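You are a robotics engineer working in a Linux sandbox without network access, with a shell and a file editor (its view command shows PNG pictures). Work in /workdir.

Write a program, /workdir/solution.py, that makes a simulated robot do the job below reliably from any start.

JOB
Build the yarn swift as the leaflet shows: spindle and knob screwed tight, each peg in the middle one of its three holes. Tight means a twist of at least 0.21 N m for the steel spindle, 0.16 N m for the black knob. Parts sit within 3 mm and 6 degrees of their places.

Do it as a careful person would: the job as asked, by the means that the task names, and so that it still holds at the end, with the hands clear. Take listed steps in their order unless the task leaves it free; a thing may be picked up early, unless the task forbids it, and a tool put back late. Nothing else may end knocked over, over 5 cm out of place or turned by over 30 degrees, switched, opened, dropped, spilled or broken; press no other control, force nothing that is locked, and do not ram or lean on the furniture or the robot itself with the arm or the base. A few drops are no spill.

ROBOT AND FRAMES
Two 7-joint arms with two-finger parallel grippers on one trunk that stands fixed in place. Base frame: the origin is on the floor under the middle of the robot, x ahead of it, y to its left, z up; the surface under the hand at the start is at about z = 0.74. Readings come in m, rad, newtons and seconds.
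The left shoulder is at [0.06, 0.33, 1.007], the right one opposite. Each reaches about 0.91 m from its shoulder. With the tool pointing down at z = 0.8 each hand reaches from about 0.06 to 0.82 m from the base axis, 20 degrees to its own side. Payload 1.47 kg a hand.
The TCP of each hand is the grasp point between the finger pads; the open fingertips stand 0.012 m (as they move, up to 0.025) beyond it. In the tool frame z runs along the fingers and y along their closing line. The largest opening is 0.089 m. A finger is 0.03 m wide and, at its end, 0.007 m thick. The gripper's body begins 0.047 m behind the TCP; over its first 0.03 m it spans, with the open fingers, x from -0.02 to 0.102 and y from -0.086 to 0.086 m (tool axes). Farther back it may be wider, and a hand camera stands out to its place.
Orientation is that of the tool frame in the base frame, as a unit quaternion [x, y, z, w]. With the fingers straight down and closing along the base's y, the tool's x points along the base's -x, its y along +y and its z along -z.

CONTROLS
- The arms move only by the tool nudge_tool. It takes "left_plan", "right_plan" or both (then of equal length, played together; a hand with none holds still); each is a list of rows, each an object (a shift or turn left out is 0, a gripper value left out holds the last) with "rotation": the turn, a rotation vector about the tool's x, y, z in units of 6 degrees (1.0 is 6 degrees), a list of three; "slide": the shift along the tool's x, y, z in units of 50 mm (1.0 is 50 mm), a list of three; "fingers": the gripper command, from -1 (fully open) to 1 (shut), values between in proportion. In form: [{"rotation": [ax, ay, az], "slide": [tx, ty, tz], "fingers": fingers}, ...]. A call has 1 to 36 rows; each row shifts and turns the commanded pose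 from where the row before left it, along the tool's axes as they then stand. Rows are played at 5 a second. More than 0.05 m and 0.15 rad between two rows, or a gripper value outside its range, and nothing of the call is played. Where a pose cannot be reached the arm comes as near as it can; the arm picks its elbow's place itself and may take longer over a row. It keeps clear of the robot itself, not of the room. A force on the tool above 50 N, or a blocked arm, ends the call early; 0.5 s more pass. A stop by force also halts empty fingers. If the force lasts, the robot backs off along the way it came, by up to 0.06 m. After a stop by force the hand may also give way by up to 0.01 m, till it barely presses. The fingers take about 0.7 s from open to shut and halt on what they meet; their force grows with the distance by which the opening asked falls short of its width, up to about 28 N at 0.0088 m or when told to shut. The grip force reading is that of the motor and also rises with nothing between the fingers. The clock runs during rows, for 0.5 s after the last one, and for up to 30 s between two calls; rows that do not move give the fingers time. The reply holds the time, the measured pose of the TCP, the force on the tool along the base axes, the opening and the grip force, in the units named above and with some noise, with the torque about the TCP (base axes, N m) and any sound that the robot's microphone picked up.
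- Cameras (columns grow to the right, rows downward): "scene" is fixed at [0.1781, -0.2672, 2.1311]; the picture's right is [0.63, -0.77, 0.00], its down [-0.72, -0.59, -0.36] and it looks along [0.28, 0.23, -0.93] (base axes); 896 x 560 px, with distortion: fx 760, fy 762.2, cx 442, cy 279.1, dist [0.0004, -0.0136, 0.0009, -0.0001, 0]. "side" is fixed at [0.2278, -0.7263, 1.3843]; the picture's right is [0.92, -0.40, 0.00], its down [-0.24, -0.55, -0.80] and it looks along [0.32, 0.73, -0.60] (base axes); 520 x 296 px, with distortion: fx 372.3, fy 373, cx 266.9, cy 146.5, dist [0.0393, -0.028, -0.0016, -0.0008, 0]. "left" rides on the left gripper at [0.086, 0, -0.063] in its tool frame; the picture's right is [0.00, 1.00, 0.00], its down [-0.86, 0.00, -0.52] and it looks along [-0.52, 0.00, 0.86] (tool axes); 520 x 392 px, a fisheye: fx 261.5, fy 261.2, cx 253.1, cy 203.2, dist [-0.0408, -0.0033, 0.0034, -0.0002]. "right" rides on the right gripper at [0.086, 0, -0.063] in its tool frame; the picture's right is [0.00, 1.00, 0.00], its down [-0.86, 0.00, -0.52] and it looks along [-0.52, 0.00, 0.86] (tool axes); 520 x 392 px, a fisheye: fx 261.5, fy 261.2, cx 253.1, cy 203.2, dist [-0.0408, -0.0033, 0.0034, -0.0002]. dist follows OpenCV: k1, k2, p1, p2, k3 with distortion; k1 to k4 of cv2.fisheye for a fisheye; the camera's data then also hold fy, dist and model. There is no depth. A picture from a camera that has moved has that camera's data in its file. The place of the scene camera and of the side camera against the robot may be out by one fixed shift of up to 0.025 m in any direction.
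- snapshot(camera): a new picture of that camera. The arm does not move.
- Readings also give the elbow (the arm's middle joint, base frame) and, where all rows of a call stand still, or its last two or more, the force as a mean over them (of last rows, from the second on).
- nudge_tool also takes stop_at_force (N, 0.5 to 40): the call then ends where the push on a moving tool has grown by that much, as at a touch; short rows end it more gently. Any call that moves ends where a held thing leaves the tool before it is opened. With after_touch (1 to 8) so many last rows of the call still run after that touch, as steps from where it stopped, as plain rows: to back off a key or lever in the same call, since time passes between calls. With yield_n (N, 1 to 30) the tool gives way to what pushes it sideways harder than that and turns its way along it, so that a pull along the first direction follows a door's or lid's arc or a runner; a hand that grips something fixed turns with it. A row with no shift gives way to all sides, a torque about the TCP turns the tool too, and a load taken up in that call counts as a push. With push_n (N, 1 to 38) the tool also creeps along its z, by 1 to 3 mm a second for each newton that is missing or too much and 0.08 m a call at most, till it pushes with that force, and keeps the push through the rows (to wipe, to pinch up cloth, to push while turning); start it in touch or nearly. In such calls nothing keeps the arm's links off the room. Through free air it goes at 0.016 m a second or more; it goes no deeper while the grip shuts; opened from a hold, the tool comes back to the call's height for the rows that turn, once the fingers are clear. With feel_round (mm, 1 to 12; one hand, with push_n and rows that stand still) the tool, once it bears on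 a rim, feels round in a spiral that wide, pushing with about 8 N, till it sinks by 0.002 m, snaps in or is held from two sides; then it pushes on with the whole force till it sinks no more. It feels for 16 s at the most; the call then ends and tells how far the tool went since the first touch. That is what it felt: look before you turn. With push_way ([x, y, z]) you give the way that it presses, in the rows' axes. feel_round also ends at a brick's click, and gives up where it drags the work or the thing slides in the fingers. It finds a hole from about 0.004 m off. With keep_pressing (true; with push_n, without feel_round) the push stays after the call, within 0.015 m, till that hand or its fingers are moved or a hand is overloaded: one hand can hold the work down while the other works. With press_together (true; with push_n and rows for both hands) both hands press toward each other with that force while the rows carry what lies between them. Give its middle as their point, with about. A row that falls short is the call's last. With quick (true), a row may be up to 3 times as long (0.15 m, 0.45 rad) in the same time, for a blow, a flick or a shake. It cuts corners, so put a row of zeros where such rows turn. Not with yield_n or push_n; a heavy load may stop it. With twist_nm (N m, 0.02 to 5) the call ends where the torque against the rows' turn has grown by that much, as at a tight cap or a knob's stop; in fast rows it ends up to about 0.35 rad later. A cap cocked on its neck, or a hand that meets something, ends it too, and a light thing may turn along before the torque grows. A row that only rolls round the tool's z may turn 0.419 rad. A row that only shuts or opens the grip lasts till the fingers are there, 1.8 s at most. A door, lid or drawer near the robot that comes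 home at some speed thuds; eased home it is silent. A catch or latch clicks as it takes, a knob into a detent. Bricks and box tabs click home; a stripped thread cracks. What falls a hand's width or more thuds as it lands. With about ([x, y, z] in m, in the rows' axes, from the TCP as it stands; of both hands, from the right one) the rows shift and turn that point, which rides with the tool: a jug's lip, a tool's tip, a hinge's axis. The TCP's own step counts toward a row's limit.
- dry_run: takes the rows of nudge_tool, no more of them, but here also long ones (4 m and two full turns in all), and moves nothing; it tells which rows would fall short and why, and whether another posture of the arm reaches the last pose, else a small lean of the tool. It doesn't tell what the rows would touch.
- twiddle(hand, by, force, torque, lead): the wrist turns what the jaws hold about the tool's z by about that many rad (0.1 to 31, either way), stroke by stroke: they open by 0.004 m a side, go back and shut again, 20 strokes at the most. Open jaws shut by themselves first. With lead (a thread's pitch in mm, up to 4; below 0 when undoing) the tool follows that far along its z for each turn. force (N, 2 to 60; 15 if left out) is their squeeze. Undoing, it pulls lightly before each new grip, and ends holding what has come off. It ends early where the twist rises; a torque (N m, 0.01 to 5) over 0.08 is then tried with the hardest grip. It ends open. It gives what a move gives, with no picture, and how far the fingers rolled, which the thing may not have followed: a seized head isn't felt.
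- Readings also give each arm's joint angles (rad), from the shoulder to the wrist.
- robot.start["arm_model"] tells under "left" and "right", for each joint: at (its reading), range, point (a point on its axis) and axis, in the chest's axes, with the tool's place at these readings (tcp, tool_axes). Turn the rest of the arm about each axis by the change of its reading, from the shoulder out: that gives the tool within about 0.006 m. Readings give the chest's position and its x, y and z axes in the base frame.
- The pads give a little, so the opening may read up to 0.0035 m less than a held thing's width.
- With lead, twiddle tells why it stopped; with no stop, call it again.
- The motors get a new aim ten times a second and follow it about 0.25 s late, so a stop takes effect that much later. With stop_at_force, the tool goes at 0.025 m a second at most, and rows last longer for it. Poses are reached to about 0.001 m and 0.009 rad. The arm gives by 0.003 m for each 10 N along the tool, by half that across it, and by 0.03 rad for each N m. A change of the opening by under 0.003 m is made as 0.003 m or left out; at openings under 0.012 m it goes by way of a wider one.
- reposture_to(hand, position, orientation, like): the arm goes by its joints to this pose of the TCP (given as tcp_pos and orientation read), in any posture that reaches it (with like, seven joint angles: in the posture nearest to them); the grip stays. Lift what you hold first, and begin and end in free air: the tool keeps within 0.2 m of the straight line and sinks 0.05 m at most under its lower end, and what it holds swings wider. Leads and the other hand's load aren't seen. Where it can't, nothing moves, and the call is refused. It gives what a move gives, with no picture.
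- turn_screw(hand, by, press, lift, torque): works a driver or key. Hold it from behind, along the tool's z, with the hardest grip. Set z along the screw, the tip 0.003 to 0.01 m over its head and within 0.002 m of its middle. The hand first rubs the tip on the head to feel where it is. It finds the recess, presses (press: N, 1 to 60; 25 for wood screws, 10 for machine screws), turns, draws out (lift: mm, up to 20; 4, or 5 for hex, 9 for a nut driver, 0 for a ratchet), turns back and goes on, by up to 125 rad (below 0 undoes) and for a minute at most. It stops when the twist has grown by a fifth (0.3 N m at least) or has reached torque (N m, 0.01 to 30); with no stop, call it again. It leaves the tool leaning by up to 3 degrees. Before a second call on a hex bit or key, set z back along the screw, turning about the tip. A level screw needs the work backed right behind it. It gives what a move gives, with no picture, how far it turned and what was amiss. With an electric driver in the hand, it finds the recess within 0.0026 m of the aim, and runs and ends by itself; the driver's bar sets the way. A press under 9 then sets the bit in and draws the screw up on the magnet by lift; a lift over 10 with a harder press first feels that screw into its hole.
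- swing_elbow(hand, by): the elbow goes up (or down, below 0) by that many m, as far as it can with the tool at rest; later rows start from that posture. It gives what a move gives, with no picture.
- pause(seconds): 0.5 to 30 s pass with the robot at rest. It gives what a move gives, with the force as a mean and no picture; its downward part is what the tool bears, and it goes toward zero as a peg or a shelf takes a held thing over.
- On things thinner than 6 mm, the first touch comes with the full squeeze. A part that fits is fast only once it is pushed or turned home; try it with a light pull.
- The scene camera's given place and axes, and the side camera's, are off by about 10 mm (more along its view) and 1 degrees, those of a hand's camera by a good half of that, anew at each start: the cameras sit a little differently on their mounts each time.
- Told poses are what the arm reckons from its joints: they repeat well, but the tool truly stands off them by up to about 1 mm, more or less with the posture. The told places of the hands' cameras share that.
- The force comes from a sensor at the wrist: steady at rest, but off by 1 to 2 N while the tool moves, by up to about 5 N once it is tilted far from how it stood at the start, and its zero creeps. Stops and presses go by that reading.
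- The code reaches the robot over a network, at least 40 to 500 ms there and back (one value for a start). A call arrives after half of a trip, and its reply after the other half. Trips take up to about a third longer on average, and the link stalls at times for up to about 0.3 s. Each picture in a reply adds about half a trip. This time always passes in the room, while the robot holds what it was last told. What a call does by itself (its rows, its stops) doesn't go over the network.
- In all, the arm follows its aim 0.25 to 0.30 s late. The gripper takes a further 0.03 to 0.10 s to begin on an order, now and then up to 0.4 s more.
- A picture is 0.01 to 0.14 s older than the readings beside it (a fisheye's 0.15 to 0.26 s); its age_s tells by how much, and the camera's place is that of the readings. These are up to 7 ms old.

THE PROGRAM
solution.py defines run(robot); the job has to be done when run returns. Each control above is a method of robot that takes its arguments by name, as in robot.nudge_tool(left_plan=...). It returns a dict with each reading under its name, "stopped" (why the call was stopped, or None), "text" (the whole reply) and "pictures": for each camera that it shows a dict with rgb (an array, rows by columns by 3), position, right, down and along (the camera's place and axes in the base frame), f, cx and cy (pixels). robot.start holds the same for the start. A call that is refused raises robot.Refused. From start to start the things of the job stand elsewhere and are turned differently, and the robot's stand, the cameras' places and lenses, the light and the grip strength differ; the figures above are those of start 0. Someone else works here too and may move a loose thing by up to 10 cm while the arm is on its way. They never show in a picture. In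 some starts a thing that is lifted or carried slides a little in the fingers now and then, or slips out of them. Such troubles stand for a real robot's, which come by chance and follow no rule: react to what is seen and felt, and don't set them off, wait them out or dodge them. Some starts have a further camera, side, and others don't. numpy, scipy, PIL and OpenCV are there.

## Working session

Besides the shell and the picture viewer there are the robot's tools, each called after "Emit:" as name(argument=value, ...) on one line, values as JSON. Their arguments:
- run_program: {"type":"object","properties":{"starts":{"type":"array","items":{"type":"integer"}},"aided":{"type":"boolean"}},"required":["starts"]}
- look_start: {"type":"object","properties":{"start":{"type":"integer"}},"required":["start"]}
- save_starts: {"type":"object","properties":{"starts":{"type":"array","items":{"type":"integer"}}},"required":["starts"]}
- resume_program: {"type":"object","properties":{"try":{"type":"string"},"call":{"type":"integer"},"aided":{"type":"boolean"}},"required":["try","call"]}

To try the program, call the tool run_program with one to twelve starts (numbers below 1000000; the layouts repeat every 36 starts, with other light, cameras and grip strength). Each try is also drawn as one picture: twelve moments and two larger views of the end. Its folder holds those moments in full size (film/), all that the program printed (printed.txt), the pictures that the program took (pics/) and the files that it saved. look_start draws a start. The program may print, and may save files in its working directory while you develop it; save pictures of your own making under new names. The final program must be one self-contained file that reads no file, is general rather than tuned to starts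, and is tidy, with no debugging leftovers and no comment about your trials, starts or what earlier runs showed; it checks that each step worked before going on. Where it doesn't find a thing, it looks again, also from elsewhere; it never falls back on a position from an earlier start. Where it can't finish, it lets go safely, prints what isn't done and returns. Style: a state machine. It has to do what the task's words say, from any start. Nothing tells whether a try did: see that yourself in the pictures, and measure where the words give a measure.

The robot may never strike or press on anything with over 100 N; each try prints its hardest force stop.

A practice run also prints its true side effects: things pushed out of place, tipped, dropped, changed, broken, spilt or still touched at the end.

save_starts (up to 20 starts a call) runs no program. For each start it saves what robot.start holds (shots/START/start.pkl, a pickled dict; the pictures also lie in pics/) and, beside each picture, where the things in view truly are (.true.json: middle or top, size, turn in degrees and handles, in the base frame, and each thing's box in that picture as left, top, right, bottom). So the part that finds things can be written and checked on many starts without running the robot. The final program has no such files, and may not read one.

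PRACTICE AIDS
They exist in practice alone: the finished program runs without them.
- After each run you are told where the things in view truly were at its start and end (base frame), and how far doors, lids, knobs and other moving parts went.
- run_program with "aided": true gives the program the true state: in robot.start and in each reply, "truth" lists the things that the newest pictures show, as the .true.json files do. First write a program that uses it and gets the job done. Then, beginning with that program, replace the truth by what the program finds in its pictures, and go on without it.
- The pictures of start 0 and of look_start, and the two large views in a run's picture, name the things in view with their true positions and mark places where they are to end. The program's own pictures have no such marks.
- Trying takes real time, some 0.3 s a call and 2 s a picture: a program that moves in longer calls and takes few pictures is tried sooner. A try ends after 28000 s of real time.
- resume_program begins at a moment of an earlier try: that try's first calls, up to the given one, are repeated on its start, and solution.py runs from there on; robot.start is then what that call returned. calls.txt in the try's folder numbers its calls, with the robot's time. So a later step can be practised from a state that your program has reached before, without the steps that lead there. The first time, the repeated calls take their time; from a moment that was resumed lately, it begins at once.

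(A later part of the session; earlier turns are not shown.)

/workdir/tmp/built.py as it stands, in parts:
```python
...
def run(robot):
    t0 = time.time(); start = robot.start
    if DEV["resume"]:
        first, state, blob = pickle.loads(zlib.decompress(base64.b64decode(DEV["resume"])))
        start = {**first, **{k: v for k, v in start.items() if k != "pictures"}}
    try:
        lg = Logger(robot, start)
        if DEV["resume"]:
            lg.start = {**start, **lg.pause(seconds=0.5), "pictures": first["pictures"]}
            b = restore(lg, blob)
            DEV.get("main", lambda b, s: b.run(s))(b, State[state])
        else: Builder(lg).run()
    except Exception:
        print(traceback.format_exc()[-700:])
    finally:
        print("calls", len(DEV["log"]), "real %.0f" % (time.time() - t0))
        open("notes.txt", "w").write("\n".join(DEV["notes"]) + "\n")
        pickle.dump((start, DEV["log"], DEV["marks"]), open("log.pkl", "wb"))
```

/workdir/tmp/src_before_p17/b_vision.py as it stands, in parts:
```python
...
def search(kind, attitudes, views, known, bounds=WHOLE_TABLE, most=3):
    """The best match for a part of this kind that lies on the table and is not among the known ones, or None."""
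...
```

```bash
cd /workdir; grep -H -E "pull " runs/*/notes.txt | sed 's/notes.txt//' ; cat src/c_arms.py
```

```text
runs/029_start10/:   102 pull True -0.20 0.90
runs/029_start10/:   242 pull True 0.00 0.40
runs/029_start13/:   148 pull True 5.60 -0.30
runs/029_start13/:   267 pull True 0.00 0.30
runs/029_start14/:   106 pull True -0.40 1.20
runs/029_start14/:   226 pull True 0.00 0.80
runs/029_start15/:   92 pull True 2.00 -2.40
runs/029_start15/:   228 pull True 0.00 0.20
runs/029_start20/:   93 pull True 0.10 0.90
runs/029_start34/:   108 pull True -0.20 -0.10
runs/029_start34/:   229 pull True 0.00 0.00
runs/029_start6/:   99 pull True 0.00 0.70
runs/029_start6/:   226 pull True 0.30 0.20
runs/029_start9/:   113 pull True 0.00 1.30
runs/029_start9/:   248 pull True 0.00 -0.10
runs/030_start17/:   106 pull True 2.60 -3.60
runs/030_start2/:   122 pull True -0.10 -0.10
runs/030_start20/:   92 pull True 2.40 -2.20
runs/030_start5/:   109 pull True 0.00 2.00
runs/030_start8/:   108 pull True 0.00 1.20
runs/031_start18/:   111 pull True -0.40 1.30
runs/031_start18/:   242 pull True 0.00 0.40
runs/031_start19/:   108 pull True 0.00 1.30
runs/031_start19/:   233 pull True 0.00 0.50
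runs/031_start20/:   95 pull True 0.00 1.20
runs/031_start20/:   237 pull True 0.00 0.10
runs/031_start23/:   109 pull True 1.30 1.30
runs/031_start23/:   270 pull True 0.00 0.40
runs/031_start24/:   84 pull True 0.00 1.20
runs/031_start24/:   216 pull True 0.00 1.00
runs/031_start26/:   106 pull True 2.20 -2.20
runs/031_start26/:   227 pull True 0.00 0.40
runs/031_start27/:   123 pull True 2.20 -2.30
runs/031_start27/:   244 pull True 0.00 0.20
runs/031_start28/:   99 pull True 0.00 0.00
runs/031_start30/:   106 pull True -0.30 1.40
runs/031_start30/:   279 pull True -0.20 -0.30
runs/031_start32/:   94 pull True -0.10 1.00
runs/031_start32/:   210 pull True 0.00 0.20
runs/032_start28/:   4 pull False 7.00 -0.20
runs/033_start28/:   98 pull False 7.60 -0.30
runs/033_start28/:   292 pull True -0.10 -0.30
runs/033_start28/:   415 pull False 8.00 -0.30
runs/033_start28/:   429 pull False 7.50 -0.80
runs/033_start28/:   443 pull False 7.40 0.20
runs/033_start28/:   468 pull True 0.00 0.10
runs/033_start29/:   92 pull True 0.00 0.10
runs/033_start29/:   228 pull True 0.10 0.20
runs/033_start35/:   109 pull True 0.00 0.10
runs/033_start35/:   233 pull True -0.10 -0.10
runs/033_start36/:   94 pull True 0.00 0.50
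runs/033_start36/:   219 pull True 0.00 -0.10
runs/033_start39/:   95 pull True -0.10 -0.30
runs/033_start39/:   231 pull True 0.40 -0.50
runs/033_start43/:   83 pull True 0.00 0.30
runs/033_start43/:   227 pull True 0.00 0.00
runs/033_start47/:   145 pull True 0.00 0.20
runs/033_start47/:   281 pull True 0.00 0.00
runs/033_start48/:   71 pull True 0.00 0.00
runs/033_start48/:   230 pull True 0.00 0.80
runs/033_start58/:   98 pull True -0.10 -0.70
runs/033_start58/:   218 pull True 0.00 -0.20
runs/033_start61/:   128 pull True 0.10 -1.70
runs/033_start61/:   269 pull True 0.00 0.70
runs/033_start67/:   95 pull False 7.90 -0.20
runs/033_start69/:   110 pull True 0.00 0.40
runs/033_start69/:   230 pull True 0.00 0.00
runs/036_start81/:   246 pull True 0.00 -0.50
runs/036_start87/:   253 pull True 0.00 -0.20
runs/036_start88/:   221 pull True 0.00 0.30
runs/043_start92/:   265 pull True 0.00 -0.20
runs/060_start133/:   262 pull True 0.00 0.80
runs/060_start133/:   311 pull True 0.00 0.90


# ---------------------------------------------------------------------------------------------
# The arms
# ---------------------------------------------------------------------------------------------

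ROW_SHIFT, ROW_TURN, ROW_ROLL = 0.05, 0.14, 0.41
WRIST, WRIST_CRANK, ARM_LENGTH = np.array([0, 0, -0.247]), 0.076, 0.645
STRAIGHT_WRIST, LEAST_BEND = -0.15, 0.2
STILL = {"slide": [0.0, 0.0, 0.0]}


class Mishap(Exception):
    """A step did not go as planned. place: where to look for the trouble, if not under the hands."""

    def __init__(self, text, place=None):
        super().__init__(text)
        self.place = place


def attitude_of(tool):
    """The tool's heading, and the rotation vector that swings it away from pointing straight down."""
    swing = unit(np.cross(-UP, tool[:3, 2])) * np.arccos(np.clip(-tool[2, 2], -1, 1))
    return bearing(-(turn(*-swing) @ tool)[:3, 0]), swing


class Arm:
    """One arm's kinematics. Its twist is the last joint's share of the tool's heading."""

    def __init__(self, start, hand):
        model = start["arm_model"][hand]
        chest = pose(np.array(start["chest axes"]).T, start["chest position"])
        self.side = SIDE[hand]
        self.zero, self.limits = np.array(model["at"]), np.array(model["range"])
        self.pivots = apply(chest, model["point"])
        self.axes = unit(np.array(model["axis"]) @ chest[:3, :3].T)
        self.home = chest @ pose(np.array(model["tool_axes"]).T, model["tcp"])

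    def azimuth(self, place):
        return bearing(place - self.pivots[0])

    def twist(self, tool):
        return wrap(attitude_of(tool)[0] - self.azimuth(tool[:3, 3]) - np.pi)

    def upright(self, place, twist=0.0):
        """The pose at this place that points straight down."""
        return moved(pointing_down(self.azimuth(place) + np.pi + twist), place)

    def strain(self, tool):
        """A cost for how awkward the pose is."""
        tilt = np.pi - lean(tool)
        if tilt > 95 * DEG or self.side * tool[1, 3] < -0.22 or (twist := abs(self.twist(tool))) > 155 * DEG:
            return np.inf
        wrist = norm((apply(tool, WRIST) - self.pivots[0])[:2])
        return (twist / (100 * DEG)) ** 4 + (tilt / (45 * DEG)) ** 2 + 2 * wrist + 40 * max(wrist - 0.66, 0)

    def drawn_in(self, tool):
        """The pose, brought toward the shoulder if the arm is too short for it."""
        way = apply(tool, WRIST) - self.pivots[0]
        excess = np.hypot(norm(np.cross(way, tool[:3, 2])) - WRIST_CRANK, way @ tool[:3, 2]) - ARM_LENGTH
        return moved(tool, -1.1 * max(excess, 0) * unit(way * [1, 1, 0]))

    def span(self, tool):
        """Points on the way from the shoulder to the wrist, seen from above."""
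        return np.linspace(self.pivots[0], apply(tool, WRIST), 24)[:, :2]

    def forward(self, angles):
        """The tool's pose, and each joint's pivot and axis."""
        chain, pivots, axes = np.eye(4), [], []
        for pivot, axis, angle in zip(self.pivots, self.axes, angles - self.zero):
            pivots.append(apply(chain, pivot))
            axes.append(chain[:3, :3] @ axis)
            step = turn(*axis * angle)
            step[:3, 3] = pivot - step[:3, :3] @ pivot
            chain = chain @ step
        return chain @ self.home, np.array(pivots), np.array(axes)

    def solve(self, goal):
        """Joint angles with the elbow up that reach the pose with room to spare, or None."""
        angles = np.array([-self.side * self.azimuth(goal[:3, 3]), 0.3, 0, 1.6, 0, 1.2, self.side * self.twist(goal)])
        low, high = self.limits[:, 0] + [0.1, 0.1, 0.1, 0.4, 0.1, 0.1, 0.2], self.limits[:, 1] - 0.2
        for _ in range(30):
            tool, pivots, axes = self.forward(angles)
            error = np.r_[(goal - tool)[:3, 3], 0.3 * cv2.Rodrigues(goal[:3, :3] @ tool[:3, :3].T)[0].ravel()]
            if norm(error) < 1 * MM:
                return angles
            slopes = np.vstack([np.cross(axes, tool[:3, 3] - pivots).T, 0.3 * axes.T])
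            step = slopes.T @ np.linalg.solve(slopes @ slopes.T + 4e-4 * np.eye(6), error)
            angles = np.clip(angles + step * min(1, 0.4 / np.abs(step).max()), low, high)
        return None

    def is_steady_at(self, tool):
        """Whether the arm reaches the pose in a posture that is not singular; near one, a load makes it shake."""
        angles = self.solve(tool) if np.isfinite(self.strain(tool)) else None
        return angles is not None and np.hypot(angles[1] * np.cos(angles[4]), angles[5] - STRAIGHT_WRIST) > LEAST_BEND

    def reaches(self, *poses):
        return all(map(self.is_steady_at, poses))


def straight(start, goal, step):
    """Poses on the straight way to the goal, a row apart."""
    way, rotation = (goal - start)[:3, 3], rotation_between(start, goal)
    count = int(max(norm(way) / step, norm(rotation) / ROW_TURN)) + 1
    return [moved(start @ turn(*rotation * k / count), way * k / count) for k in range(1, count + 1)]


def arc(start, centre, angle, step=ROW_TURN):
    """Poses that turn about the upright line through centre, a row apart."""
    count = int(abs(angle) / step) + 1
    return [turned_about(start, centre, angle * k / count) for k in range(1, count + 1)]


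def fingers_row(opening):
    return {"fingers": float(np.clip(1 - 2 * opening / WIDEST, -1, 1))}


class Rig:
    """The robot's controls in terms of poses, and its latest readings."""

    def __init__(self, robot):
        self.robot, self.readings, self.overloads = robot, robot.start, 0
        self.arms = {hand: Arm(robot.start, hand) for hand in HANDS}
        self.mounts = {hand: told_mount(robot.start["pictures"][hand], self.pose(hand)) for hand in HANDS}

    def pose(self, hand):
        return pose(Rotation.from_quat(self.readings[f"{hand}_orientation"]).as_matrix(), self.readings[f"{hand}_tcp_pos"])

    def opening(self, hand):
        return self.readings[f"{hand}_gripper_width"]

    def force(self, hand):
        return np.array(self.readings[f"{hand}_contact_force"])

    def torque(self, hand, centre):
        """The torque on the tool about the upright line through centre."""
        return self.readings[f"{hand}_moment"][2] + np.cross(self.pose(hand)[:3, 3] - centre, self.force(hand))[2]

    def has_drifted(self, hand):
        """Whether the arm's posture is far from the usual one for its pose."""
        usual = self.arms[hand].solve(self.pose(hand))
        return usual is not None and np.abs(usual - self.readings[f"{hand}_joint angles"]).max() > 0.8

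    def gripper(self, hand):
        return Body("gripper", gripper(self.opening(hand)), self.pose(hand))

    def call(self, control, **arguments):
        """Runs a control. True if it stopped at the force or torque that was asked for."""
        try:
            self.readings = getattr(self.robot, control)(**arguments)
        except self.robot.Refused as refusal:
            raise Mishap(f"{control} was refused: {refusal}") from refusal
        stopped = self.readings["stopped"]
        if stopped and "asked" not in stopped:
            self.overloads += "passed its limit" in stopped
            raise Mishap(stopped)
        return bool(stopped)

    def play(self, hand, rows, **options):
        return any(self.call("nudge_tool", **{f"{hand}_plan": rows[first:first + 36]}, **options)
                   for first in range(0, len(rows), 36))

    def rows(self, hand, path):
        """The rows that take the tool through the poses, one for each unless it is too far."""
        start = self.pose(hand)
        path = [step for a, b in itertools.pairwise([start] + path) for step in straight(a, b, 0.048)]
        return [{"slide": ((inverse(a) @ b)[:3, 3] / ROW_SHIFT).tolist(),
                 "rotation": (rotation_between(a, b) / (6 * DEG)).tolist()}
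                for a, b in itertools.pairwise([start] + path)]

    def move(self, hand, goal, step=0.03, rest=0, **options):
        """Goes straight to the goal and rests there for so many rows."""
        return self.play(hand, self.rows(hand, straight(self.pose(hand), goal, step)) + [STILL] * rest, **options)

    def shift_both(self, places, step, **options):
        """Shifts both hands together, each to its place."""
        ways = {hand: places[hand] - self.pose(hand)[:3, 3] for hand in HANDS}
        shares = np.linspace(0, 1, int(max(map(norm, ways.values())) / step) + 2)[1:]
        return self.call("nudge_tool", **options, **{
            f"{hand}_plan": self.rows(hand, [moved(self.pose(hand), share * way) for share in shares]) + [STILL] * 2
            for hand, way in ways.items()})

    def is_at(self, hand, goal, distance, angle):
        now = self.pose(hand)
        return norm((goal - now)[:3, 3]) < distance and norm(rotation_between(now, goal)) < angle

    def move_exactly(self, hand, goal):
        for _ in range(3):
            self.move(hand, goal, 0.02, rest=2)
            if self.is_at(hand, goal, 0.45 * MM, 0.4 * DEG):
                break
        if not self.is_at(hand, goal, 3 * MM, 2 * DEG):
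            raise Mishap(f"the {hand} hand does not come to rest at its goal")

    def reposture(self, hand, goal):
        angles = self.arms[hand].solve(goal)
        if angles is None:
            raise Mishap(f"the {hand} arm cannot reach its goal")
        self.call("reposture_to", hand=hand, position=goal[:3, 3].tolist(), like=angles.tolist(),
                  orientation=Rotation.from_matrix(goal[:3, :3]).as_quat().tolist())

    def set_fingers(self, hand, opening):
        self.play(hand, [fingers_row(opening)])

    def roll_rows(self, angle):
        count = int(abs(angle) / ROW_ROLL) + 1
        return [{"rotation": [0.0, 0.0, float(angle / count / (6 * DEG))]}] * count

    def look(self, hand, covers=()):
        """A view from a hand that has come to rest. covers: what else is in the picture and to be left out."""
        picture = self.robot.snapshot(camera=hand)["pictures"][hand]
        return View(picture, hand, self.mounts[hand], [*map(self.gripper, HANDS), *covers])
```

```bash
cd /workdir; for r in runs/0{33,36,43,45,60}_start*; do awk -v r=$r '/MOUNT/ && /knob/ {f=1} f && /(load|gap|stroke|pull|slid)/ {printf "%s %s\n", r, $0; n++} n>=3 && /stroke/ {exit}' $r/notes.txt; done | cut -c1-170 | head -150
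```

```text
runs/033_start28    408 slid? 0.81 18 23 0.95 23 24
runs/033_start28    408 load 1 [1.1 -0.02 0.05] [0.01 0.09 -0.00] 0.81 18
runs/033_start28    413 gap 2.55 [0.90 -0.80 0.90]
runs/033_start28    414 stroke 4.55 [-0.17 0.44 0.02] [1.0 -1.1 3.0]
runs/033_start29    223 load 1 [0.41 -0.15 0.03] [-0.00 0.12 -0.00] 0.92 19
runs/033_start29    226 gap 2.27 [0.30 0.20 0.30]
runs/033_start29    227 stroke 4.53 [-1.6 1.4 -3.5] [-1.9 -1.0 3.4]
runs/033_start35    228 slid? 0.89 20 23 0.98 23 24
runs/033_start35    228 load 1 [0.25 -0.02 0.03] [0.00 0.12 -0.00] 0.89 20
runs/033_start35    231 gap 2.37 [-0.40 -0.20 0.30]
runs/033_start35    232 stroke 4.51 [-0.17 -0.02 -3.1] [-1.9 1.9 3.2]
runs/033_start36    212 load 1 [0.21 -0.01 0.01] [-0.00 0.06 -0.00] 0.94 22
runs/033_start36    217 gap 2.49 [0.10 0.90 0.20]
runs/033_start36    218 stroke 4.74 [-0.88 -0.24 -3.2] [-1.8 -0.60 2.6]
runs/033_start39    225 load 1 [-0.21 0.01 0.01] [-0.02 0.01 -0.00] 0.98 20
runs/033_start39    229 gap 2.09 [0.40 -0.40 1.1]
runs/033_start39    230 stroke 4.66 [0.99 -1.2 -2.7] [1.6 -1.1 1.5]
runs/033_start43    220 load 1 [-0.27 -0.07 0.01] [-0.00 0.06 -0.00] 0.96 20
runs/033_start43    225 gap 2.09 [0.30 0.0 0.0]
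runs/033_start43    226 stroke 4.67 [-1.6 0.12 -3.0] [-0.60 1.6 2.4]
runs/033_start47    274 load 1 [0.27 -0.05 0.02] [0.03 0.08 -0.00] 0.95 23
runs/033_start47    279 gap 2.48 [0.0 0.20 0.80]
runs/033_start47    280 stroke 4.64 [-0.23 0.37 -3.0] [-0.40 -0.50 2.4]
runs/033_start48    224 load 1 [0.63 -0.04 0.03] [-0.00 -0.00 -0.00] 0.96 20
runs/033_start48    228 gap 2.07 [0.20 -0.20 0.50]
runs/033_start48    229 stroke 4.56 [-0.51 1.4 -3.0] [-1.8 -0.40 3.4]
runs/033_start58    211 slid? 0.83 18 22 0.85 19 22
runs/033_start58    211 load 1 [0.16 0.10 0.02] [-0.02 0.11 0.00] 0.83 18
runs/033_start58    216 gap 2.48 [0.10 -0.30 0.70]
runs/033_start58    217 stroke 4.52 [-0.50 1.1 -3.3] [-0.80 1.4 2.4]
runs/033_start61    260 load 1 [1.1 0.02 0.03] [0.01 0.07 -0.00] 0.93 21
runs/033_start61    263 gap 3.66 [0.20 0.0 0.50]
runs/033_start61    263 load 1 [-2.0 -0.06 -0.03] [0.01 0.04 -0.00] 0.98 24
runs/033_start61    267 gap 0.93 [0.20 0.40 -0.20]
runs/033_start61    268 stroke 4.56 [-0.49 -0.51 -1.4] [-1.2 -1.2 2.9]
runs/033_start69    223 load 1 [0.53 0.00 0.03] [-0.01 0.09 -0.00] 0.91 21
runs/033_start69    228 gap 2.47 [-0.30 0.30 0.20]
runs/033_start69    229 stroke 4.57 [-1.3 -0.38 -3.5] [-2.7 -1.6 2.8]
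runs/036_start73    216 load 1 [0.13 -0.14 0.01] [-0.01 0.10 0.00] 0.95 23
runs/036_start73    221 gap 2.79 [-0.10 -0.70 -0.30]
runs/036_start73    222 stroke 4.59 [-0.77 0.41 -3.7] [-0.70 -1.5 2.7]
runs/036_start74    394 load 1 [0.16 -0.07 0.02] [0.00 0.09 -0.00] 0.95 21
runs/036_start74    399 gap 2.38 [-1.0 0.80 0.40]
runs/036_start74    400 stroke 4.58 [-1.4 -0.41 -3.0] [-1.6 -1.0 0.50]
runs/036_start76    209 slid? 0.90 20 23 0.95 22 23
runs/036_start76    209 load 1 [0.58 0.10 0.03] [-0.02 0.10 0.00] 0.90 20
runs/036_start76    214 gap 2.57 [-0.20 -0.20 0.30]
runs/036_start76    215 stroke 4.61 [-0.09 1.0 -2.6] [-1.4 0.60 2.9]
runs/036_start77    301 load 1 [0.20 0.08 0.02] [0.00 0.13 -0.00] 0.94 22
runs/036_start77    306 gap 2.48 [0.30 0.60 0.30]
runs/036_start77    307 stroke 4.68 [1.1 0.26 -4.0] [1.1 2.6 2.8]
runs/036_start78    219 load 1 [0.18 0.08 0.02] [-0.01 0.04 -0.00] 0.96 20
runs/036_start78    223 gap 2.28 [-0.60 0.20 -0.20]
runs/036_start78    224 stroke 4.59 [0.07 1.7 -3.4] [-2.3 -0.40 2.7]
runs/036_start80    254 load 1 [0.36 0.06 0.02] [-0.01 0.06 -0.00] 0.99 20
runs/036_start80    259 gap 2.68 [0.20 0.20 0.20]
runs/036_start80    260 stroke 4.64 [-0.74 0.58 -3.2] [-1.8 0.50 3.0]
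runs/036_start81    239 load 1 [0.15 -0.10 0.01] [0.02 0.10 -0.00] 0.98 23
runs/036_start81    244 gap -0.21 [0.10 -0.30 0.10]
runs/036_start81    245 stroke 4.65 [0.66 -0.33 -0.81] [1.0 -1.1 3.1]
runs/036_start82    229 load 1 [0.32 0.20 0.02] [-0.01 0.11 0.00] 0.97 23
runs/036_start82    233 gap 2.38 [0.0 -0.10 -0.20]
runs/036_start82    234 stroke 4.68 [-0.82 0.17 -2.9] [-0.90 -1.3 2.2]
runs/036_start85    217 load 1 [-0.22 -0.12 0.01] [0.00 0.06 -0.00] 0.96 20
runs/036_start85    221 gap 2.39 [0.60 0.70 0.40]
runs/036_start85    222 stroke 4.73 [-1.1 -1.1 -2.8] [-0.30 -0.20 2.7]
runs/036_start86    223 load 1 [0.31 0.07 0.02] [-0.01 0.12 -0.00] 0.95 21
runs/036_start86    228 gap 2.28 [0.0 -0.60 -0.10]
runs/036_start86    229 stroke 4.61 [0.19 -0.69 -3.0] [-0.10 -1.7 2.4]
runs/036_start87    246 load 1 [0.24 -0.01 0.02] [0.01 0.14 -0.00] 0.92 22
runs/036_start87    251 gap -0.12 [-0.30 -0.70 0.50]
runs/036_start87    252 stroke 4.62 [0.18 0.01 -0.40] [-0.40 -0.70 1.3]
runs/036_start88    214 load 1 [-0.32 -0.01 0.01] [0.01 0.11 -0.00] 0.97 20
runs/036_start88    219 gap -0.31 [-0.30 -0.80 -1.5]
runs/036_start88    220 stroke 4.63 [-0.33 -1.1 -0.52] [0.30 -1.0 1.5]
runs/043_start100    225 load 1 [0.09 -0.06 0.01] [0.02 0.00 -0.00] 0.97 20
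runs/043_start100    230 gap 2.09 [-0.70 -0.20 0.0]
runs/043_start100    231 stroke 4.66 [0.00 -0.81 -3.1] [-1.1 -0.60 2.9]
runs/043_start89    230 load 1 [0.71 -0.01 0.02] [-0.02 0.08 0.00] 0.97 24
runs/043_start89    235 gap 2.18 [-0.30 0.30 0.40]
runs/043_start89    236 stroke 4.64 [0.06 0.55 -2.3] [-0.40 0.60 2.6]
runs/043_start90    209 load 1 [0.06 0.09 0.02] [0.02 0.02 -0.00] 0.93 21
runs/043_start90    214 gap 2.18 [0.0 0.10 0.30]
runs/043_start90    215 stroke 4.57 [-0.46 0.06 -2.9] [-2.4 -0.70 1.5]
runs/043_start91    217 load 1 [-0.45 -0.09 0.00] [-0.00 0.02 -0.00] 0.97 21
runs/043_start91    222 gap 1.90 [-0.40 0.30 -0.60]
runs/043_start91    223 stroke 4.52 [0.16 -0.29 -3.1] [-0.60 0.20 1.9]
runs/043_start92    259 load 1 [0.16 0.01 0.02] [-0.00 0.13 -0.00] 0.93 19
runs/043_start92    263 gap -0.12 [0.0 0.10 0.60]
runs/043_start92    264 stroke 4.54 [0.68 0.74 -0.71] [-1.8 1.9 2.6]
runs/043_start93    202 load 1 [0.93 0.06 0.03] [-0.00 0.13 -0.00] 0.93 23
runs/043_start93    207 gap 2.57 [0.10 -0.40 -0.30]
runs/043_start93    208 stroke 4.51 [-1.3 0.19 -3.9] [-2.5 -1.8 3.3]
runs/043_start94    221 load 1 [-0.01 0.30 0.01] [0.01 0.11 -0.00] 0.94 23
runs/043_start94    226 gap 2.29 [0.0 -0.60 0.30]
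runs/043_start94    227 stroke 4.73 [0.06 0.36 -3.3] [-1.7 0.40 0.60]
runs/043_start95    206 load 1 [0.76 -0.03 0.03] [0.01 0.11 -0.00] 0.96 23
runs/043_start95    210 gap 2.07 [0.10 0.10 0.40]
runs/043_start95    211 stroke 4.59 [-0.42 1.3 -2.6] [-1.6 1.1 2.4]
runs/043_start96    203 load 1 [0.49 0.05 0.02] [-0.00 0.06 -0.00] 0.96 21
runs/043_start96    208 gap 2.39 [0.60 0.10 -0.10]
runs/043_start96    209 stroke 4.64 [-0.69 0.46 -3.4] [-1.4 0.0 2.9]
runs/043_start97    206 load 1 [0.32 0.09 0.02] [0.02 0.11 -0.00] 0.97 23
runs/043_start97    209 gap 2.48 [-0.20 -0.50 -0.30]
runs/043_start97    210 stroke 4.70 [-0.91 -0.89 -3.4] [-0.70 -1.2 1.9]
runs/043_start98    226 load 1 [0.42 -0.16 0.02] [-0.01 0.10 0.00] 0.99 23
runs/043_start98    231 gap 2.19 [-0.60 0.40 0.20]
runs/043_start98    232 stroke 4.63 [-0.91 -0.12 -3.4] [-2.8 -0.10 3.1]
runs/043_start99    196 load 1 [0.13 0.01 0.02] [0.00 0.01 -0.00] 0.94 22
runs/043_start99    201 gap 2.48 [0.50 0.10 0.50]
runs/043_start99    202 stroke 4.59 [-0.31 0.40 -3.2] [-1.1 -0.80 3.3]
runs/045_start106    378 load 1 [0.48 0.09 0.01] [0.00 0.07 -0.00] 0.94 23
runs/045_start106    381 gap 2.09 [0.20 -0.60 0.30]
runs/045_start106    382 stroke 4.54 [-0.09 1.1 -3.4] [-1.6 -2.5 3.1]
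runs/060_start125    244 load 1 [0.42 -0.09 0.02] [-0.01 0.09 -0.00] 0.94 22
runs/060_start125    249 gap 2.48 [0.50 0.30 0.60]
runs/060_start125    250 stroke 4.70 [-0.55 0.16 -2.9] [-1.7 -1.7 3.8]
runs/060_start129    211 load 1 [-0.07 -0.07 0.02] [0.02 0.16 -0.00] 0.93 22
runs/060_start129    216 gap 2.18 [-0.40 0.10 1.1]
runs/060_start129    217 stroke 4.65 [-0.71 0.60 -3.0] [-1.6 0.0 3.2]
runs/060_start133    255 slid? 0.89 19 22 1.00 24 24
runs/060_start133    255 load 1 [1.0 0.07 0.04] [0.02 0.10 -0.00] 0.89 19
runs/060_start133    260 gap 2.86 [0.50 -0.20 -0.30]
runs/060_start133    261 stroke 4.53 [0.48 -0.86 -0.28] [0.30 -1.7 3.7]
runs/060_start134    243 load 1 [0.44 -0.13 0.01] [-0.01 0.08 0.00] 0.95 23
runs/060_start134    246 gap 2.49 [0.50 -0.60 0.0]
runs/060_start134    247 stroke 4.71 [-1.00 0.41 -4.1] [-0.30 -1.5 2.3]
runs/060_start135    294 load 1 [-0.16 -0.01 0.02] [-0.00 0.18 -0.00] 0.91 21
runs/060_start135    299 gap 2.38 [0.0 -0.70 0.0]
runs/060_start135    300 stroke 4.66 [-0.79 0.11 -2.9] [0.40 -1.2 1.0]
```

```bash
cd /workdir; python3 - <<'E'
import re,glob,collections
w=collections.defaultdict(list)
for f in glob.glob('runs/0[346][0356]_start*/notes.txt'):
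    kind=None
    for l in open(f):
        m=re.search(r'sight (.+?) \[',l)
        if m: kind=m.group(1)
        m=re.search(r'weight (-?[\d.]+)',l)
        if m: w[kind].append(float(m.group(1)))
import numpy as np
for k,v in w.items(): print(k,len(v),np.median(v).round(2))
E
python3 tmp/s.py 060_start133 303 316; python3 tmp/s.py 036_start87 250 256; sed -n '/^def fit(/,/^def [a-z]/p' src/b_vision.py | head -80; grep -n -A32 "^class Match" src/b_vision.py
```

```text
walnut arm 10 1.1
beech foot 5 1.4
walnut foot 5 1.3
spindle 5 1.4
spacer 6 0.35
ring 10 0.45
beech arm 5 1.3
knob 8 0.3
block 20 0.2
303 nudge l 4 {} t670.0 [446.8 122.7 801.3] F [0.1, -0.1, -0.5] M [0.03, 0.02, 0.01] w29.2 
304 nudge l 15 {} t673.6 [ 521.8 -100.1  909.9] F [-0.5, 0.2, -0.4] M [-0.03, -0.07, 0.02] w29.2 
305 snap left
306 nudge l 1 {} t674.8 [ 522.6 -100.   903. ] F [-0.3, 0.0, 0.0] M [0.0, -0.05, 0.01] w29.2 
307 nudge l 3 {} t676.0 [521.4 -99.6 890.8] F [-0.6, -0.1, -0.1] M [0.03, -0.09, 0.02] w29.2 
308 nudge l 3 {} t677.1 [ 522.5 -100.   891.5] F [-0.6, -0.2, -0.2] M [0.03, -0.09, 0.01] w29.2 
309 nudge l 12 {'stop_at_force': 3.0} t679.9 [522.2 -99.6 881.1] F [0.4, 0.1, 0.0] M [-0.02, -0.01, 0.0] w29.2 stopped in row 11 (left hand): the force on the tool changed by as much as was asked; the commanded pose now lies on the row's line, as far along as the tool got
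310 nudge l 34 {'push_n': 3, 'twist_nm': 0.13} t687.7 [ 519.8 -101.1  880.1] F [-1.2, 1.0, 4.1] M [0.01, -0.11, 0.05] w29.2 
311 nudge l 14 {'stop_at_force': 1.8} t688.8 [ 519.8 -101.   880.1] F [-0.4, -0.4, 0.5] M [0.0, -0.13, -0.02] w29.2 stopped in row 3 (left hand): the force on the tool changed by as much as was asked; the commanded pose now lies on the row's line, as far along as the tool got
312 nudge l 1 {} t689.6 [ 519.8 -101.   880.2] F [0.2, -0.7, -1.8] M [-0.03, -0.08, -0.02] w29.2 
313 nudge l 1 {} t690.8 [ 519.7 -100.7  881.2] F [-0.4, -0.1, -0.1] M [0.02, -0.07, 0.01] w56.5 
314 nudge l 16 {} t695.7 [ 522.  -101.4  879.1] F [-0.7, -0.2, -0.1] M [-0.02, 0.0, 0.01] w29.9 
315 nudge l 13 {'push_n': 3, 'twist_nm': 0.13} t699.4 [ 522.6 -101.5  878.4] F [-2.2, 0.9, 3.3] M [0.04, -0.08, 0.04] w29.9 
316 nudge l 1 {} t700.5 [ 521.9 -101.   875.9] F [-0.4, -0.1, -0.1] M [0.02, -0.05, 0.01] w56.2 
250 nudge l 3 {} t604.8 [474.4 -55.3 891.6] F [0.5, -0.7, 0.0] M [0.1, 0.07, -0.01] w29.7 
251 nudge l 12 {'stop_at_force': 3.0} t607.2 [475.3 -54.3 881.8] F [-0.3, -0.7, 0.5] M [0.13, 0.01, -0.01] w28.4 stopped in row 9 (left hand): the force on the tool changed by as much as was asked; the commanded pose now lies on the row's line, as far along as the tool got
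252 nudge l 33 {'push_n': 3, 'twist_nm': 0.13} t614.4 [475.4 -54.5 881.1] F [-0.4, -0.7, 1.3] M [0.15, 0.03, 0.0] w28.4 
253 nudge l 14 {'stop_at_force': 1.8} t615.8 [475.2 -54.3 881.1] F [-0.5, -0.3, 0.2] M [0.19, 0.05, -0.02] w28.4 stopped in row 4 (left hand): the force on the tool changed by as much as was asked; the commanded pose now lies on the row's line, as far along as the tool got
254 nudge l 1 {} t616.6 [475.3 -54.6 881.1] F [-0.3, 0.2, -1.8] M [0.19, 0.03, -0.01] w28.4 
255 nudge l 17 {} t621.5 [476.1 -55.2 881.3] F [0.1, -0.7, 0.5] M [0.1, 0.02, -0.01] w29.7 
256 nudge l 13 {'push_n': 3, 'twist_nm': 0.13} t626.5 [475.3 -55.1 880.3] F [0.4, -0.2, 3.0] M [0.14, 0.06, 0.0] w29.7 
def fit(body, views, others, spread, axes=None, reaches=(8, 5, 3, 3), riders=()):
    """Fits a part, and riders that are joined to it, to the views.

    spread: how far it may shift (mm) along, and turn (degrees) about, each of the axes.
    """
    spread = np.r_[np.array(spread) * [MM, MM, MM, DEG, DEG, DEG], 0.5] + 1e-7
    frame, group = pose(axes, body.middle), [body, *riders]
    others = [other for other in others if other not in group]

    def change(y):
        return frame @ shift(*y[:3]) @ turn(*y[3:6]) @ inverse(frame)

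    def errors(y):
        move = change(y)
        return np.concatenate([t.misses(move @ each.pose) + y[6] for each, t in traces])

    x = np.zeros(7)
    for reach in (*reaches, None):
        now = [each.at(change(x) @ each.pose) for each in group]
        traces = [(each, t) for each, placed in zip(group, now) for view in views
                  if reach and (t := trace(view, placed, others + now, reach))]
        if not traces:
            return judge(now[0], views, others + now, now[1:])
        x = solve(errors, [t for _, t in traces], spread, 0.25 * reach, x)


LYING, STANDING = (15, 15, 0, 0, 0, 8), (1, 1, 1, 1, 1, 0)


# ---------------------------------------------------------------------------------------------
# Searching the table
# ---------------------------------------------------------------------------------------------

CELL = 2 * MM
WHOLE_TABLE = np.array([[0.15, -0.62], [1.0, 0.62]])


class Plan:
    """The views laid onto a level plane, as maps whose rows run along x and columns along y."""

    def __init__(self, views, bounds, height, known):
        self.origin = np.maximum(bounds[0], WHOLE_TABLE[0])
        counts = np.maximum(np.ceil((np.minimum(bounds[1], WHOLE_TABLE[1]) - self.origin) / CELL), 2).astype(int)
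        self.spots = np.dstack([*(np.mgrid[:counts[0], :counts[1]] * CELL + self.origin[:, None, None]),
                                np.full(counts, height)])
        self.layers = []
        for view in views:
            pixels = view.pixels(self.spots)
            steep = (view.eye[2] - height) / norm(self.spots - view.eye)
            weight = (view.shows(pixels) * sample(view.open, pixels) * ramp(steep, 0.4, 1.0) ** 2).astype(np.float32)
            taken = np.zeros(counts, np.uint8)
            for body in known:
                for hull in body.shape.hulls:
                    corners = apply(body.pose, hull)
                    stretch = (view.eye[2] - height) / np.maximum(view.eye[2] - corners[:, 2:], 0.01)
                    cells = ((view.eye + (corners - view.eye) * stretch)[:, :2] - self.origin) / CELL
                    cv2.fillConvexPoly(taken, cv2.convexHull(np.rint(cells[:, ::-1]).astype(np.int32)), 1)
            if weight.any():
                self.layers.append((view, pixels, weight, 1 - cv2.dilate(taken, np.ones((3, 3)))))

    def evidence(self, material):
        """From 0 to 1, how much each cell looks like the material and belongs to no known part."""
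        total, weights = (np.zeros(self.spots.shape[:2], np.float32) for _ in range(2))
        for view, pixels, weight, free in self.layers:
            if material in view.materials:
                looks = sample(view.materials[material], pixels)
            else:
                light = sample(view.light, pixels)
                looks = 1 - cv2.dilate(sample(view.materials["coloured"], pixels), np.ones((3, 3)))
                if material == "black":
                    looks *= ramp(cv2.morphologyEx(light, cv2.MORPH_BLACKHAT, np.ones((25, 25))), 0.08, 0.35)
                elif material == "steel":
                    closed, opened = (cv2.morphologyEx(light, op, np.ones((7, 7))) for op in (cv2.MORPH_CLOSE, cv2.MORPH_OPEN))
                    looks *= ramp(closed - opened, 0.06, 0.4)
                else:
                    looks *= ramp(np.roll(light, -2, 0) - np.roll(light, 2, 0), 0.08, 0.3)
            total += weight * looks * free
            weights += weight * (0.15 + 0.85 * free)
        return total / (weights + 0.02)

204:class Match:
205-    """A fitted part. share: how much of its outline the pictures bear out, in the worst direction."""
206-    body: Body
207-    share: float
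208-    count: int
209-    shown: int
210-
211-    def __bool__(self):
212-        return bool(self.share > (0.42 if self.body.shape.material in ("steel", "paper") else 0.5) and self.count >= 12)
213-
214-    @property
215-    def merit(self):
216-        return self.share * self.count ** 0.25
217-
218-    @property
219-    def refuted(self):
220-        """Whether the pictures show the place well, and the part is not there."""
221-        return self.shown >= 25 and self.share < 0.3
222-
223-
224-def judge(body, views, others, riders=()):
225-    agree, weights = [np.zeros(0)], [np.zeros((0, 3))]
226-    for each, view in itertools.product([body, *riders], views):
227-        slack = np.clip(0.9 * MM * view.focal[0] / norm(each.middle - view.eye), 1.0, 1.7)
228-        if t := trace(view, each, others, round(3 * slack)):
229-            agree.append(t.found * ramp(np.abs(t.misses(each.pose)) / slack, 2.2, 1.0))
230-            weights.append((t.outward @ each.pose[:3, :3].T @ body.pose[:3, :3]) ** 2)
231-    agree, weights = np.concatenate(agree), np.vstack(weights)
232-    shares = (agree @ weights + 4 * agree.sum() / max(len(agree), 1)) / (weights.sum(0) + 4)
233-    return Match(body, shares.min(), int(agree.sum()), len(agree))
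234-
235-
236-def fit(body, views, others, spread, axes=None, reaches=(8, 5, 3, 3), riders=()):
```

```bash
cd /workdir; grep -h -A2 "slid?" runs/0{33,36,43,45,60}_start*/notes.txt | awk '/slid\?/ {if ($6>=0.93 && $6-$3>0.05) {print; getline; print; getline; print}}' | cut -c1-150 | head -120
```

```text
   37 slid? 0.88 137 150 0.97 148 150
   37 load 1 [0.24 -0.13 0.04] [0.01 -0.02 0.07] 0.88 137
   39 put 0.48
   112 slid? 0.74 43 51 0.94 49 51
   112   ERR spindle [0.10 -0.43 -3.1] tilt 0 2.07
   112 load 1 [0.02 0.00 1.9] [0.04 -1.9 0.01] 0.94 49
   121 slid? 0.87 45 49 0.95 48 50
   121   ERR spindle [-0.43 -0.97 -2.8] tilt 0 0.59
   121 load 1 [-1.5 0.09 -0.01] [-0.10 -0.53 0.00] 0.87 45
   159 slid? 0.78 40 49 0.95 42 44
   159   ERR spindle [0.40 -0.35 -3.1] tilt 4 0.11
   159 load 1 [-2.6 0.22 -0.04] [0.04 -0.11 0.00] 0.78 40
   408 slid? 0.81 18 23 0.95 23 24
   408   ERR knob [-2.1 1.9 0.65] tilt 0 0.30
   408 load 1 [1.1 -0.02 0.05] [0.01 0.09 -0.00] 0.81 18
   289 slid? 0.75 10 13 1.00 8 8
   289 load 1 [0.10 -0.07 0.00] [-0.05 -0.02 -0.00] 0.75 10
   289 cross beech arm 0.94 257 264
   440 slid? 0.89 9 10 1.00 13 13
   440 load 1 [-0.60 0.19 -0.00] [-0.12 -0.04 -0.00] 0.89 9
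   440 cross beech arm 0.94 200 209
   91 slid? 0.84 49 54 0.94 50 53
   91   ERR spindle [1.3 -0.44 0.87] tilt 4 0.51
   91 load 1 [-3.3 0.03 -0.03] [-0.05 -0.62 0.00] 0.84 49
   228 slid? 0.89 20 23 0.98 23 24
   228 load 1 [0.25 -0.02 0.03] [0.00 0.12 -0.00] 0.89 20
   228 cross beech arm 0.99 322 323
   347 slid? 0.03 1 12 1.00 9 9
   347   ERR peg [0.13 -0.66 8.1] tilt 0 0.24
   347 load 1 [0.13 0.03 0.00] [0.02 0.02 -0.00] 0.03 1
   37 slid? 0.55 108 150 0.98 140 143
   37 load 1 [0.10 0.04 4.3] [-0.00 -3.2 -0.02] 0.98 140
   39 put 0.11
   76 slid? 0.79 48 53 0.98 52 54
   76 load 1 [0.05 -0.01 5.3] [0.04 0.55 -0.00] 0.98 52
   76 cross beech foot 1.00 164 164
   387 slid? 0.81 7 9 1.00 7 7
   387 load 1 [-0.22 -0.04 -0.00] [-0.01 -0.03 -0.00] 0.81 7
   387 cross beech arm 0.97 221 226
   435 slid? 0.87 8 10 0.97 11 12
   435 load 1 [-1.2 -0.07 -0.01] [0.08 -0.15 0.00] 0.87 8
   435 cross beech arm 0.96 200 207
   392 slid? 0.89 17 19 0.98 18 19
   392   ERR peg [1.5 0.12 0.62] tilt 0 1.14
   392 load 1 [1.2 -0.08 0.11] [0.41 -0.44 0.00] 0.89 17
   450 slid? 0.51 4 9 0.99 12 13
   450 load 1 [-0.01 0.06 7.2] [-0.17 -0.07 -0.00] 0.99 12
   450 cross beech arm 0.88 196 216
   287 slid? 0.85 10 11 1.00 15 15
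   287 load 1 [0.37 -0.22 0.04] [0.27 -0.01 0.00] 0.85 10
   287 cross beech arm 0.88 216 230
   326 slid? 0.82 9 10 1.00 14 14
   326 load 1 [-0.17 -0.18 0.01] [0.17 0.08 -0.00] 0.82 9
   326 cross beech arm 0.94 227 237
   374 slid? 0.82 8 10 1.00 12 13
   374 load 1 [0.05 -0.10 0.02] [0.08 -0.04 -0.00] 0.82 8
   374 cross beech arm 0.86 220 236
   425 slid? 0.82 9 10 0.98 12 13
   425 load 1 [-0.17 -0.21 0.01] [0.18 0.13 -0.00] 0.82 9
   425 cross beech arm 0.92 191 202
   37 slid? 0.88 144 150 0.98 148 150
   37   ERR walnut arm [0.43 0.80 -1.4] tilt 0 0.25
   37 load 1 [-0.59 0.13 1.2] [-0.02 -0.10 -0.12] 0.98 148
   203 slid? 0.77 134 146 0.95 144 149
   203 load 1 [-1.3 0.16 2.2] [-0.01 -0.16 -0.23] 0.95 144
   203 cross beech foot 0.89 123 136
   222 slid? 0.82 128 134 0.99 135 136
   222   ERR walnut arm [-0.66 1.3 -1.7] tilt 0 0.52
   222 load 1 [-0.37 0.03 1.5] [-0.00 -0.41 -0.06] 0.99 135
   37 slid? 0.81 121 143 1.00 140 140
   37 load 1 [-0.03 -0.16 3.4] [0.01 -2.5 0.05] 1.00 140
   39 put -0.21
   102 slid? 0.90 43 46 0.98 43 44
   102 load 1 [-0.09 -0.03 -0.01] [0.04 0.15 0.00] 0.90 43
   102 cross beech foot 0.21 54 185
   296 slid? 0.71 6 8 1.00 8 8
   296 load 1 [-0.01 -0.04 0.00] [-0.01 -0.01 -0.00] 0.71 6
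   296 cross beech arm 0.95 214 221
   344 slid? 0.64 5 8 0.95 7 8
   344 load 1 [-0.11 -0.02 -0.00] [0.01 -0.02 0.00] 0.64 5
   344 cross beech arm 0.87 205 219
   394 slid? 0.78 7 8 1.00 8 8
   394 load 1 [-0.90 -0.01 -0.01] [0.05 -0.12 0.00] 0.78 7
   394 cross beech arm 0.92 215 226
   544 slid? 0.78 7 8 1.00 8 8
   544 load 1 [-0.12 -0.04 -0.00] [0.01 -0.02 0.00] 0.78 7
   544 cross beech arm 0.89 173 184
   543 slid? 0.72 12 16 0.97 15 16
   543 load 1 [-0.09 0.17 0.02] [-0.16 -0.03 -0.00] 0.72 12
   543 cross beech arm 0.82 221 243
   411 slid? 0.83 5 6 1.00 5 6
   411 load 1 [-0.59 -0.01 -0.01] [0.02 -0.07 0.00] 0.83 5
   411 cross beech arm 0.92 236 251
   515 slid? 0.00 0 0 1.00 8 8
   515 load 1 [0.00 -0.00 -0.00] [-0.00 0.00 0.00] 0.00 0
   515 cross beech arm 0.88 173 186
   469 slid? 0.76 7 9 0.99 7 8
   469 load 1 [-0.42 -0.17 -0.02] [-0.12 -0.07 0.00] 0.76 7
   469 cross beech arm 0.89 204 222
   433 slid? 0.68 5 7 1.00 8 8
   433 load 1 [-0.42 -0.10 -0.00] [-0.03 -0.05 -0.00] 0.68 5
   433 cross beech arm 0.87 198 217
   190 slid? 0.78 127 150 0.93 141 147
   190 load 1 [-0.22 -0.15 3.2] [0.02 -2.0 0.10] 0.93 141
   190 cross beech arm 1.00 203 203
   59 slid? 0.03 6 68 0.95 67 70
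   59 load 1 [-3.7 0.01 26.9] [0.04 -12.8 -0.14] 0.95 67
   59 cross beech foot 0.98 96 98
   422 slid? 0.68 7 10 1.00 11 11
   422 load 1 [0.52 -0.18 0.01] [-0.02 0.13 0.00] 0.68 7
   422 cross beech arm 0.89 190 202
   346 slid? 0.12 5 19 1.00 16 16
   346 load 1 [0.02 -0.07 7.3] [-0.03 -0.06 0.00] 1.00 16
   346 cross beech arm 0.92 256 267
   78 slid? 0.55 98 164 0.94 137 144
   78 load 2 [0.74 0.87 7.8] [-1.9 12.2 0.21] 0.94 137
   81 grip 8.10 27.40 [-2.3 0.70 -1.0]
   247 slid? 0.90 18 21 0.97 19 20
   247 load 1 [-1.1 0.13 -0.03] [-0.02 0.07 0.00] 0.90 18
   249 put -1.54
```

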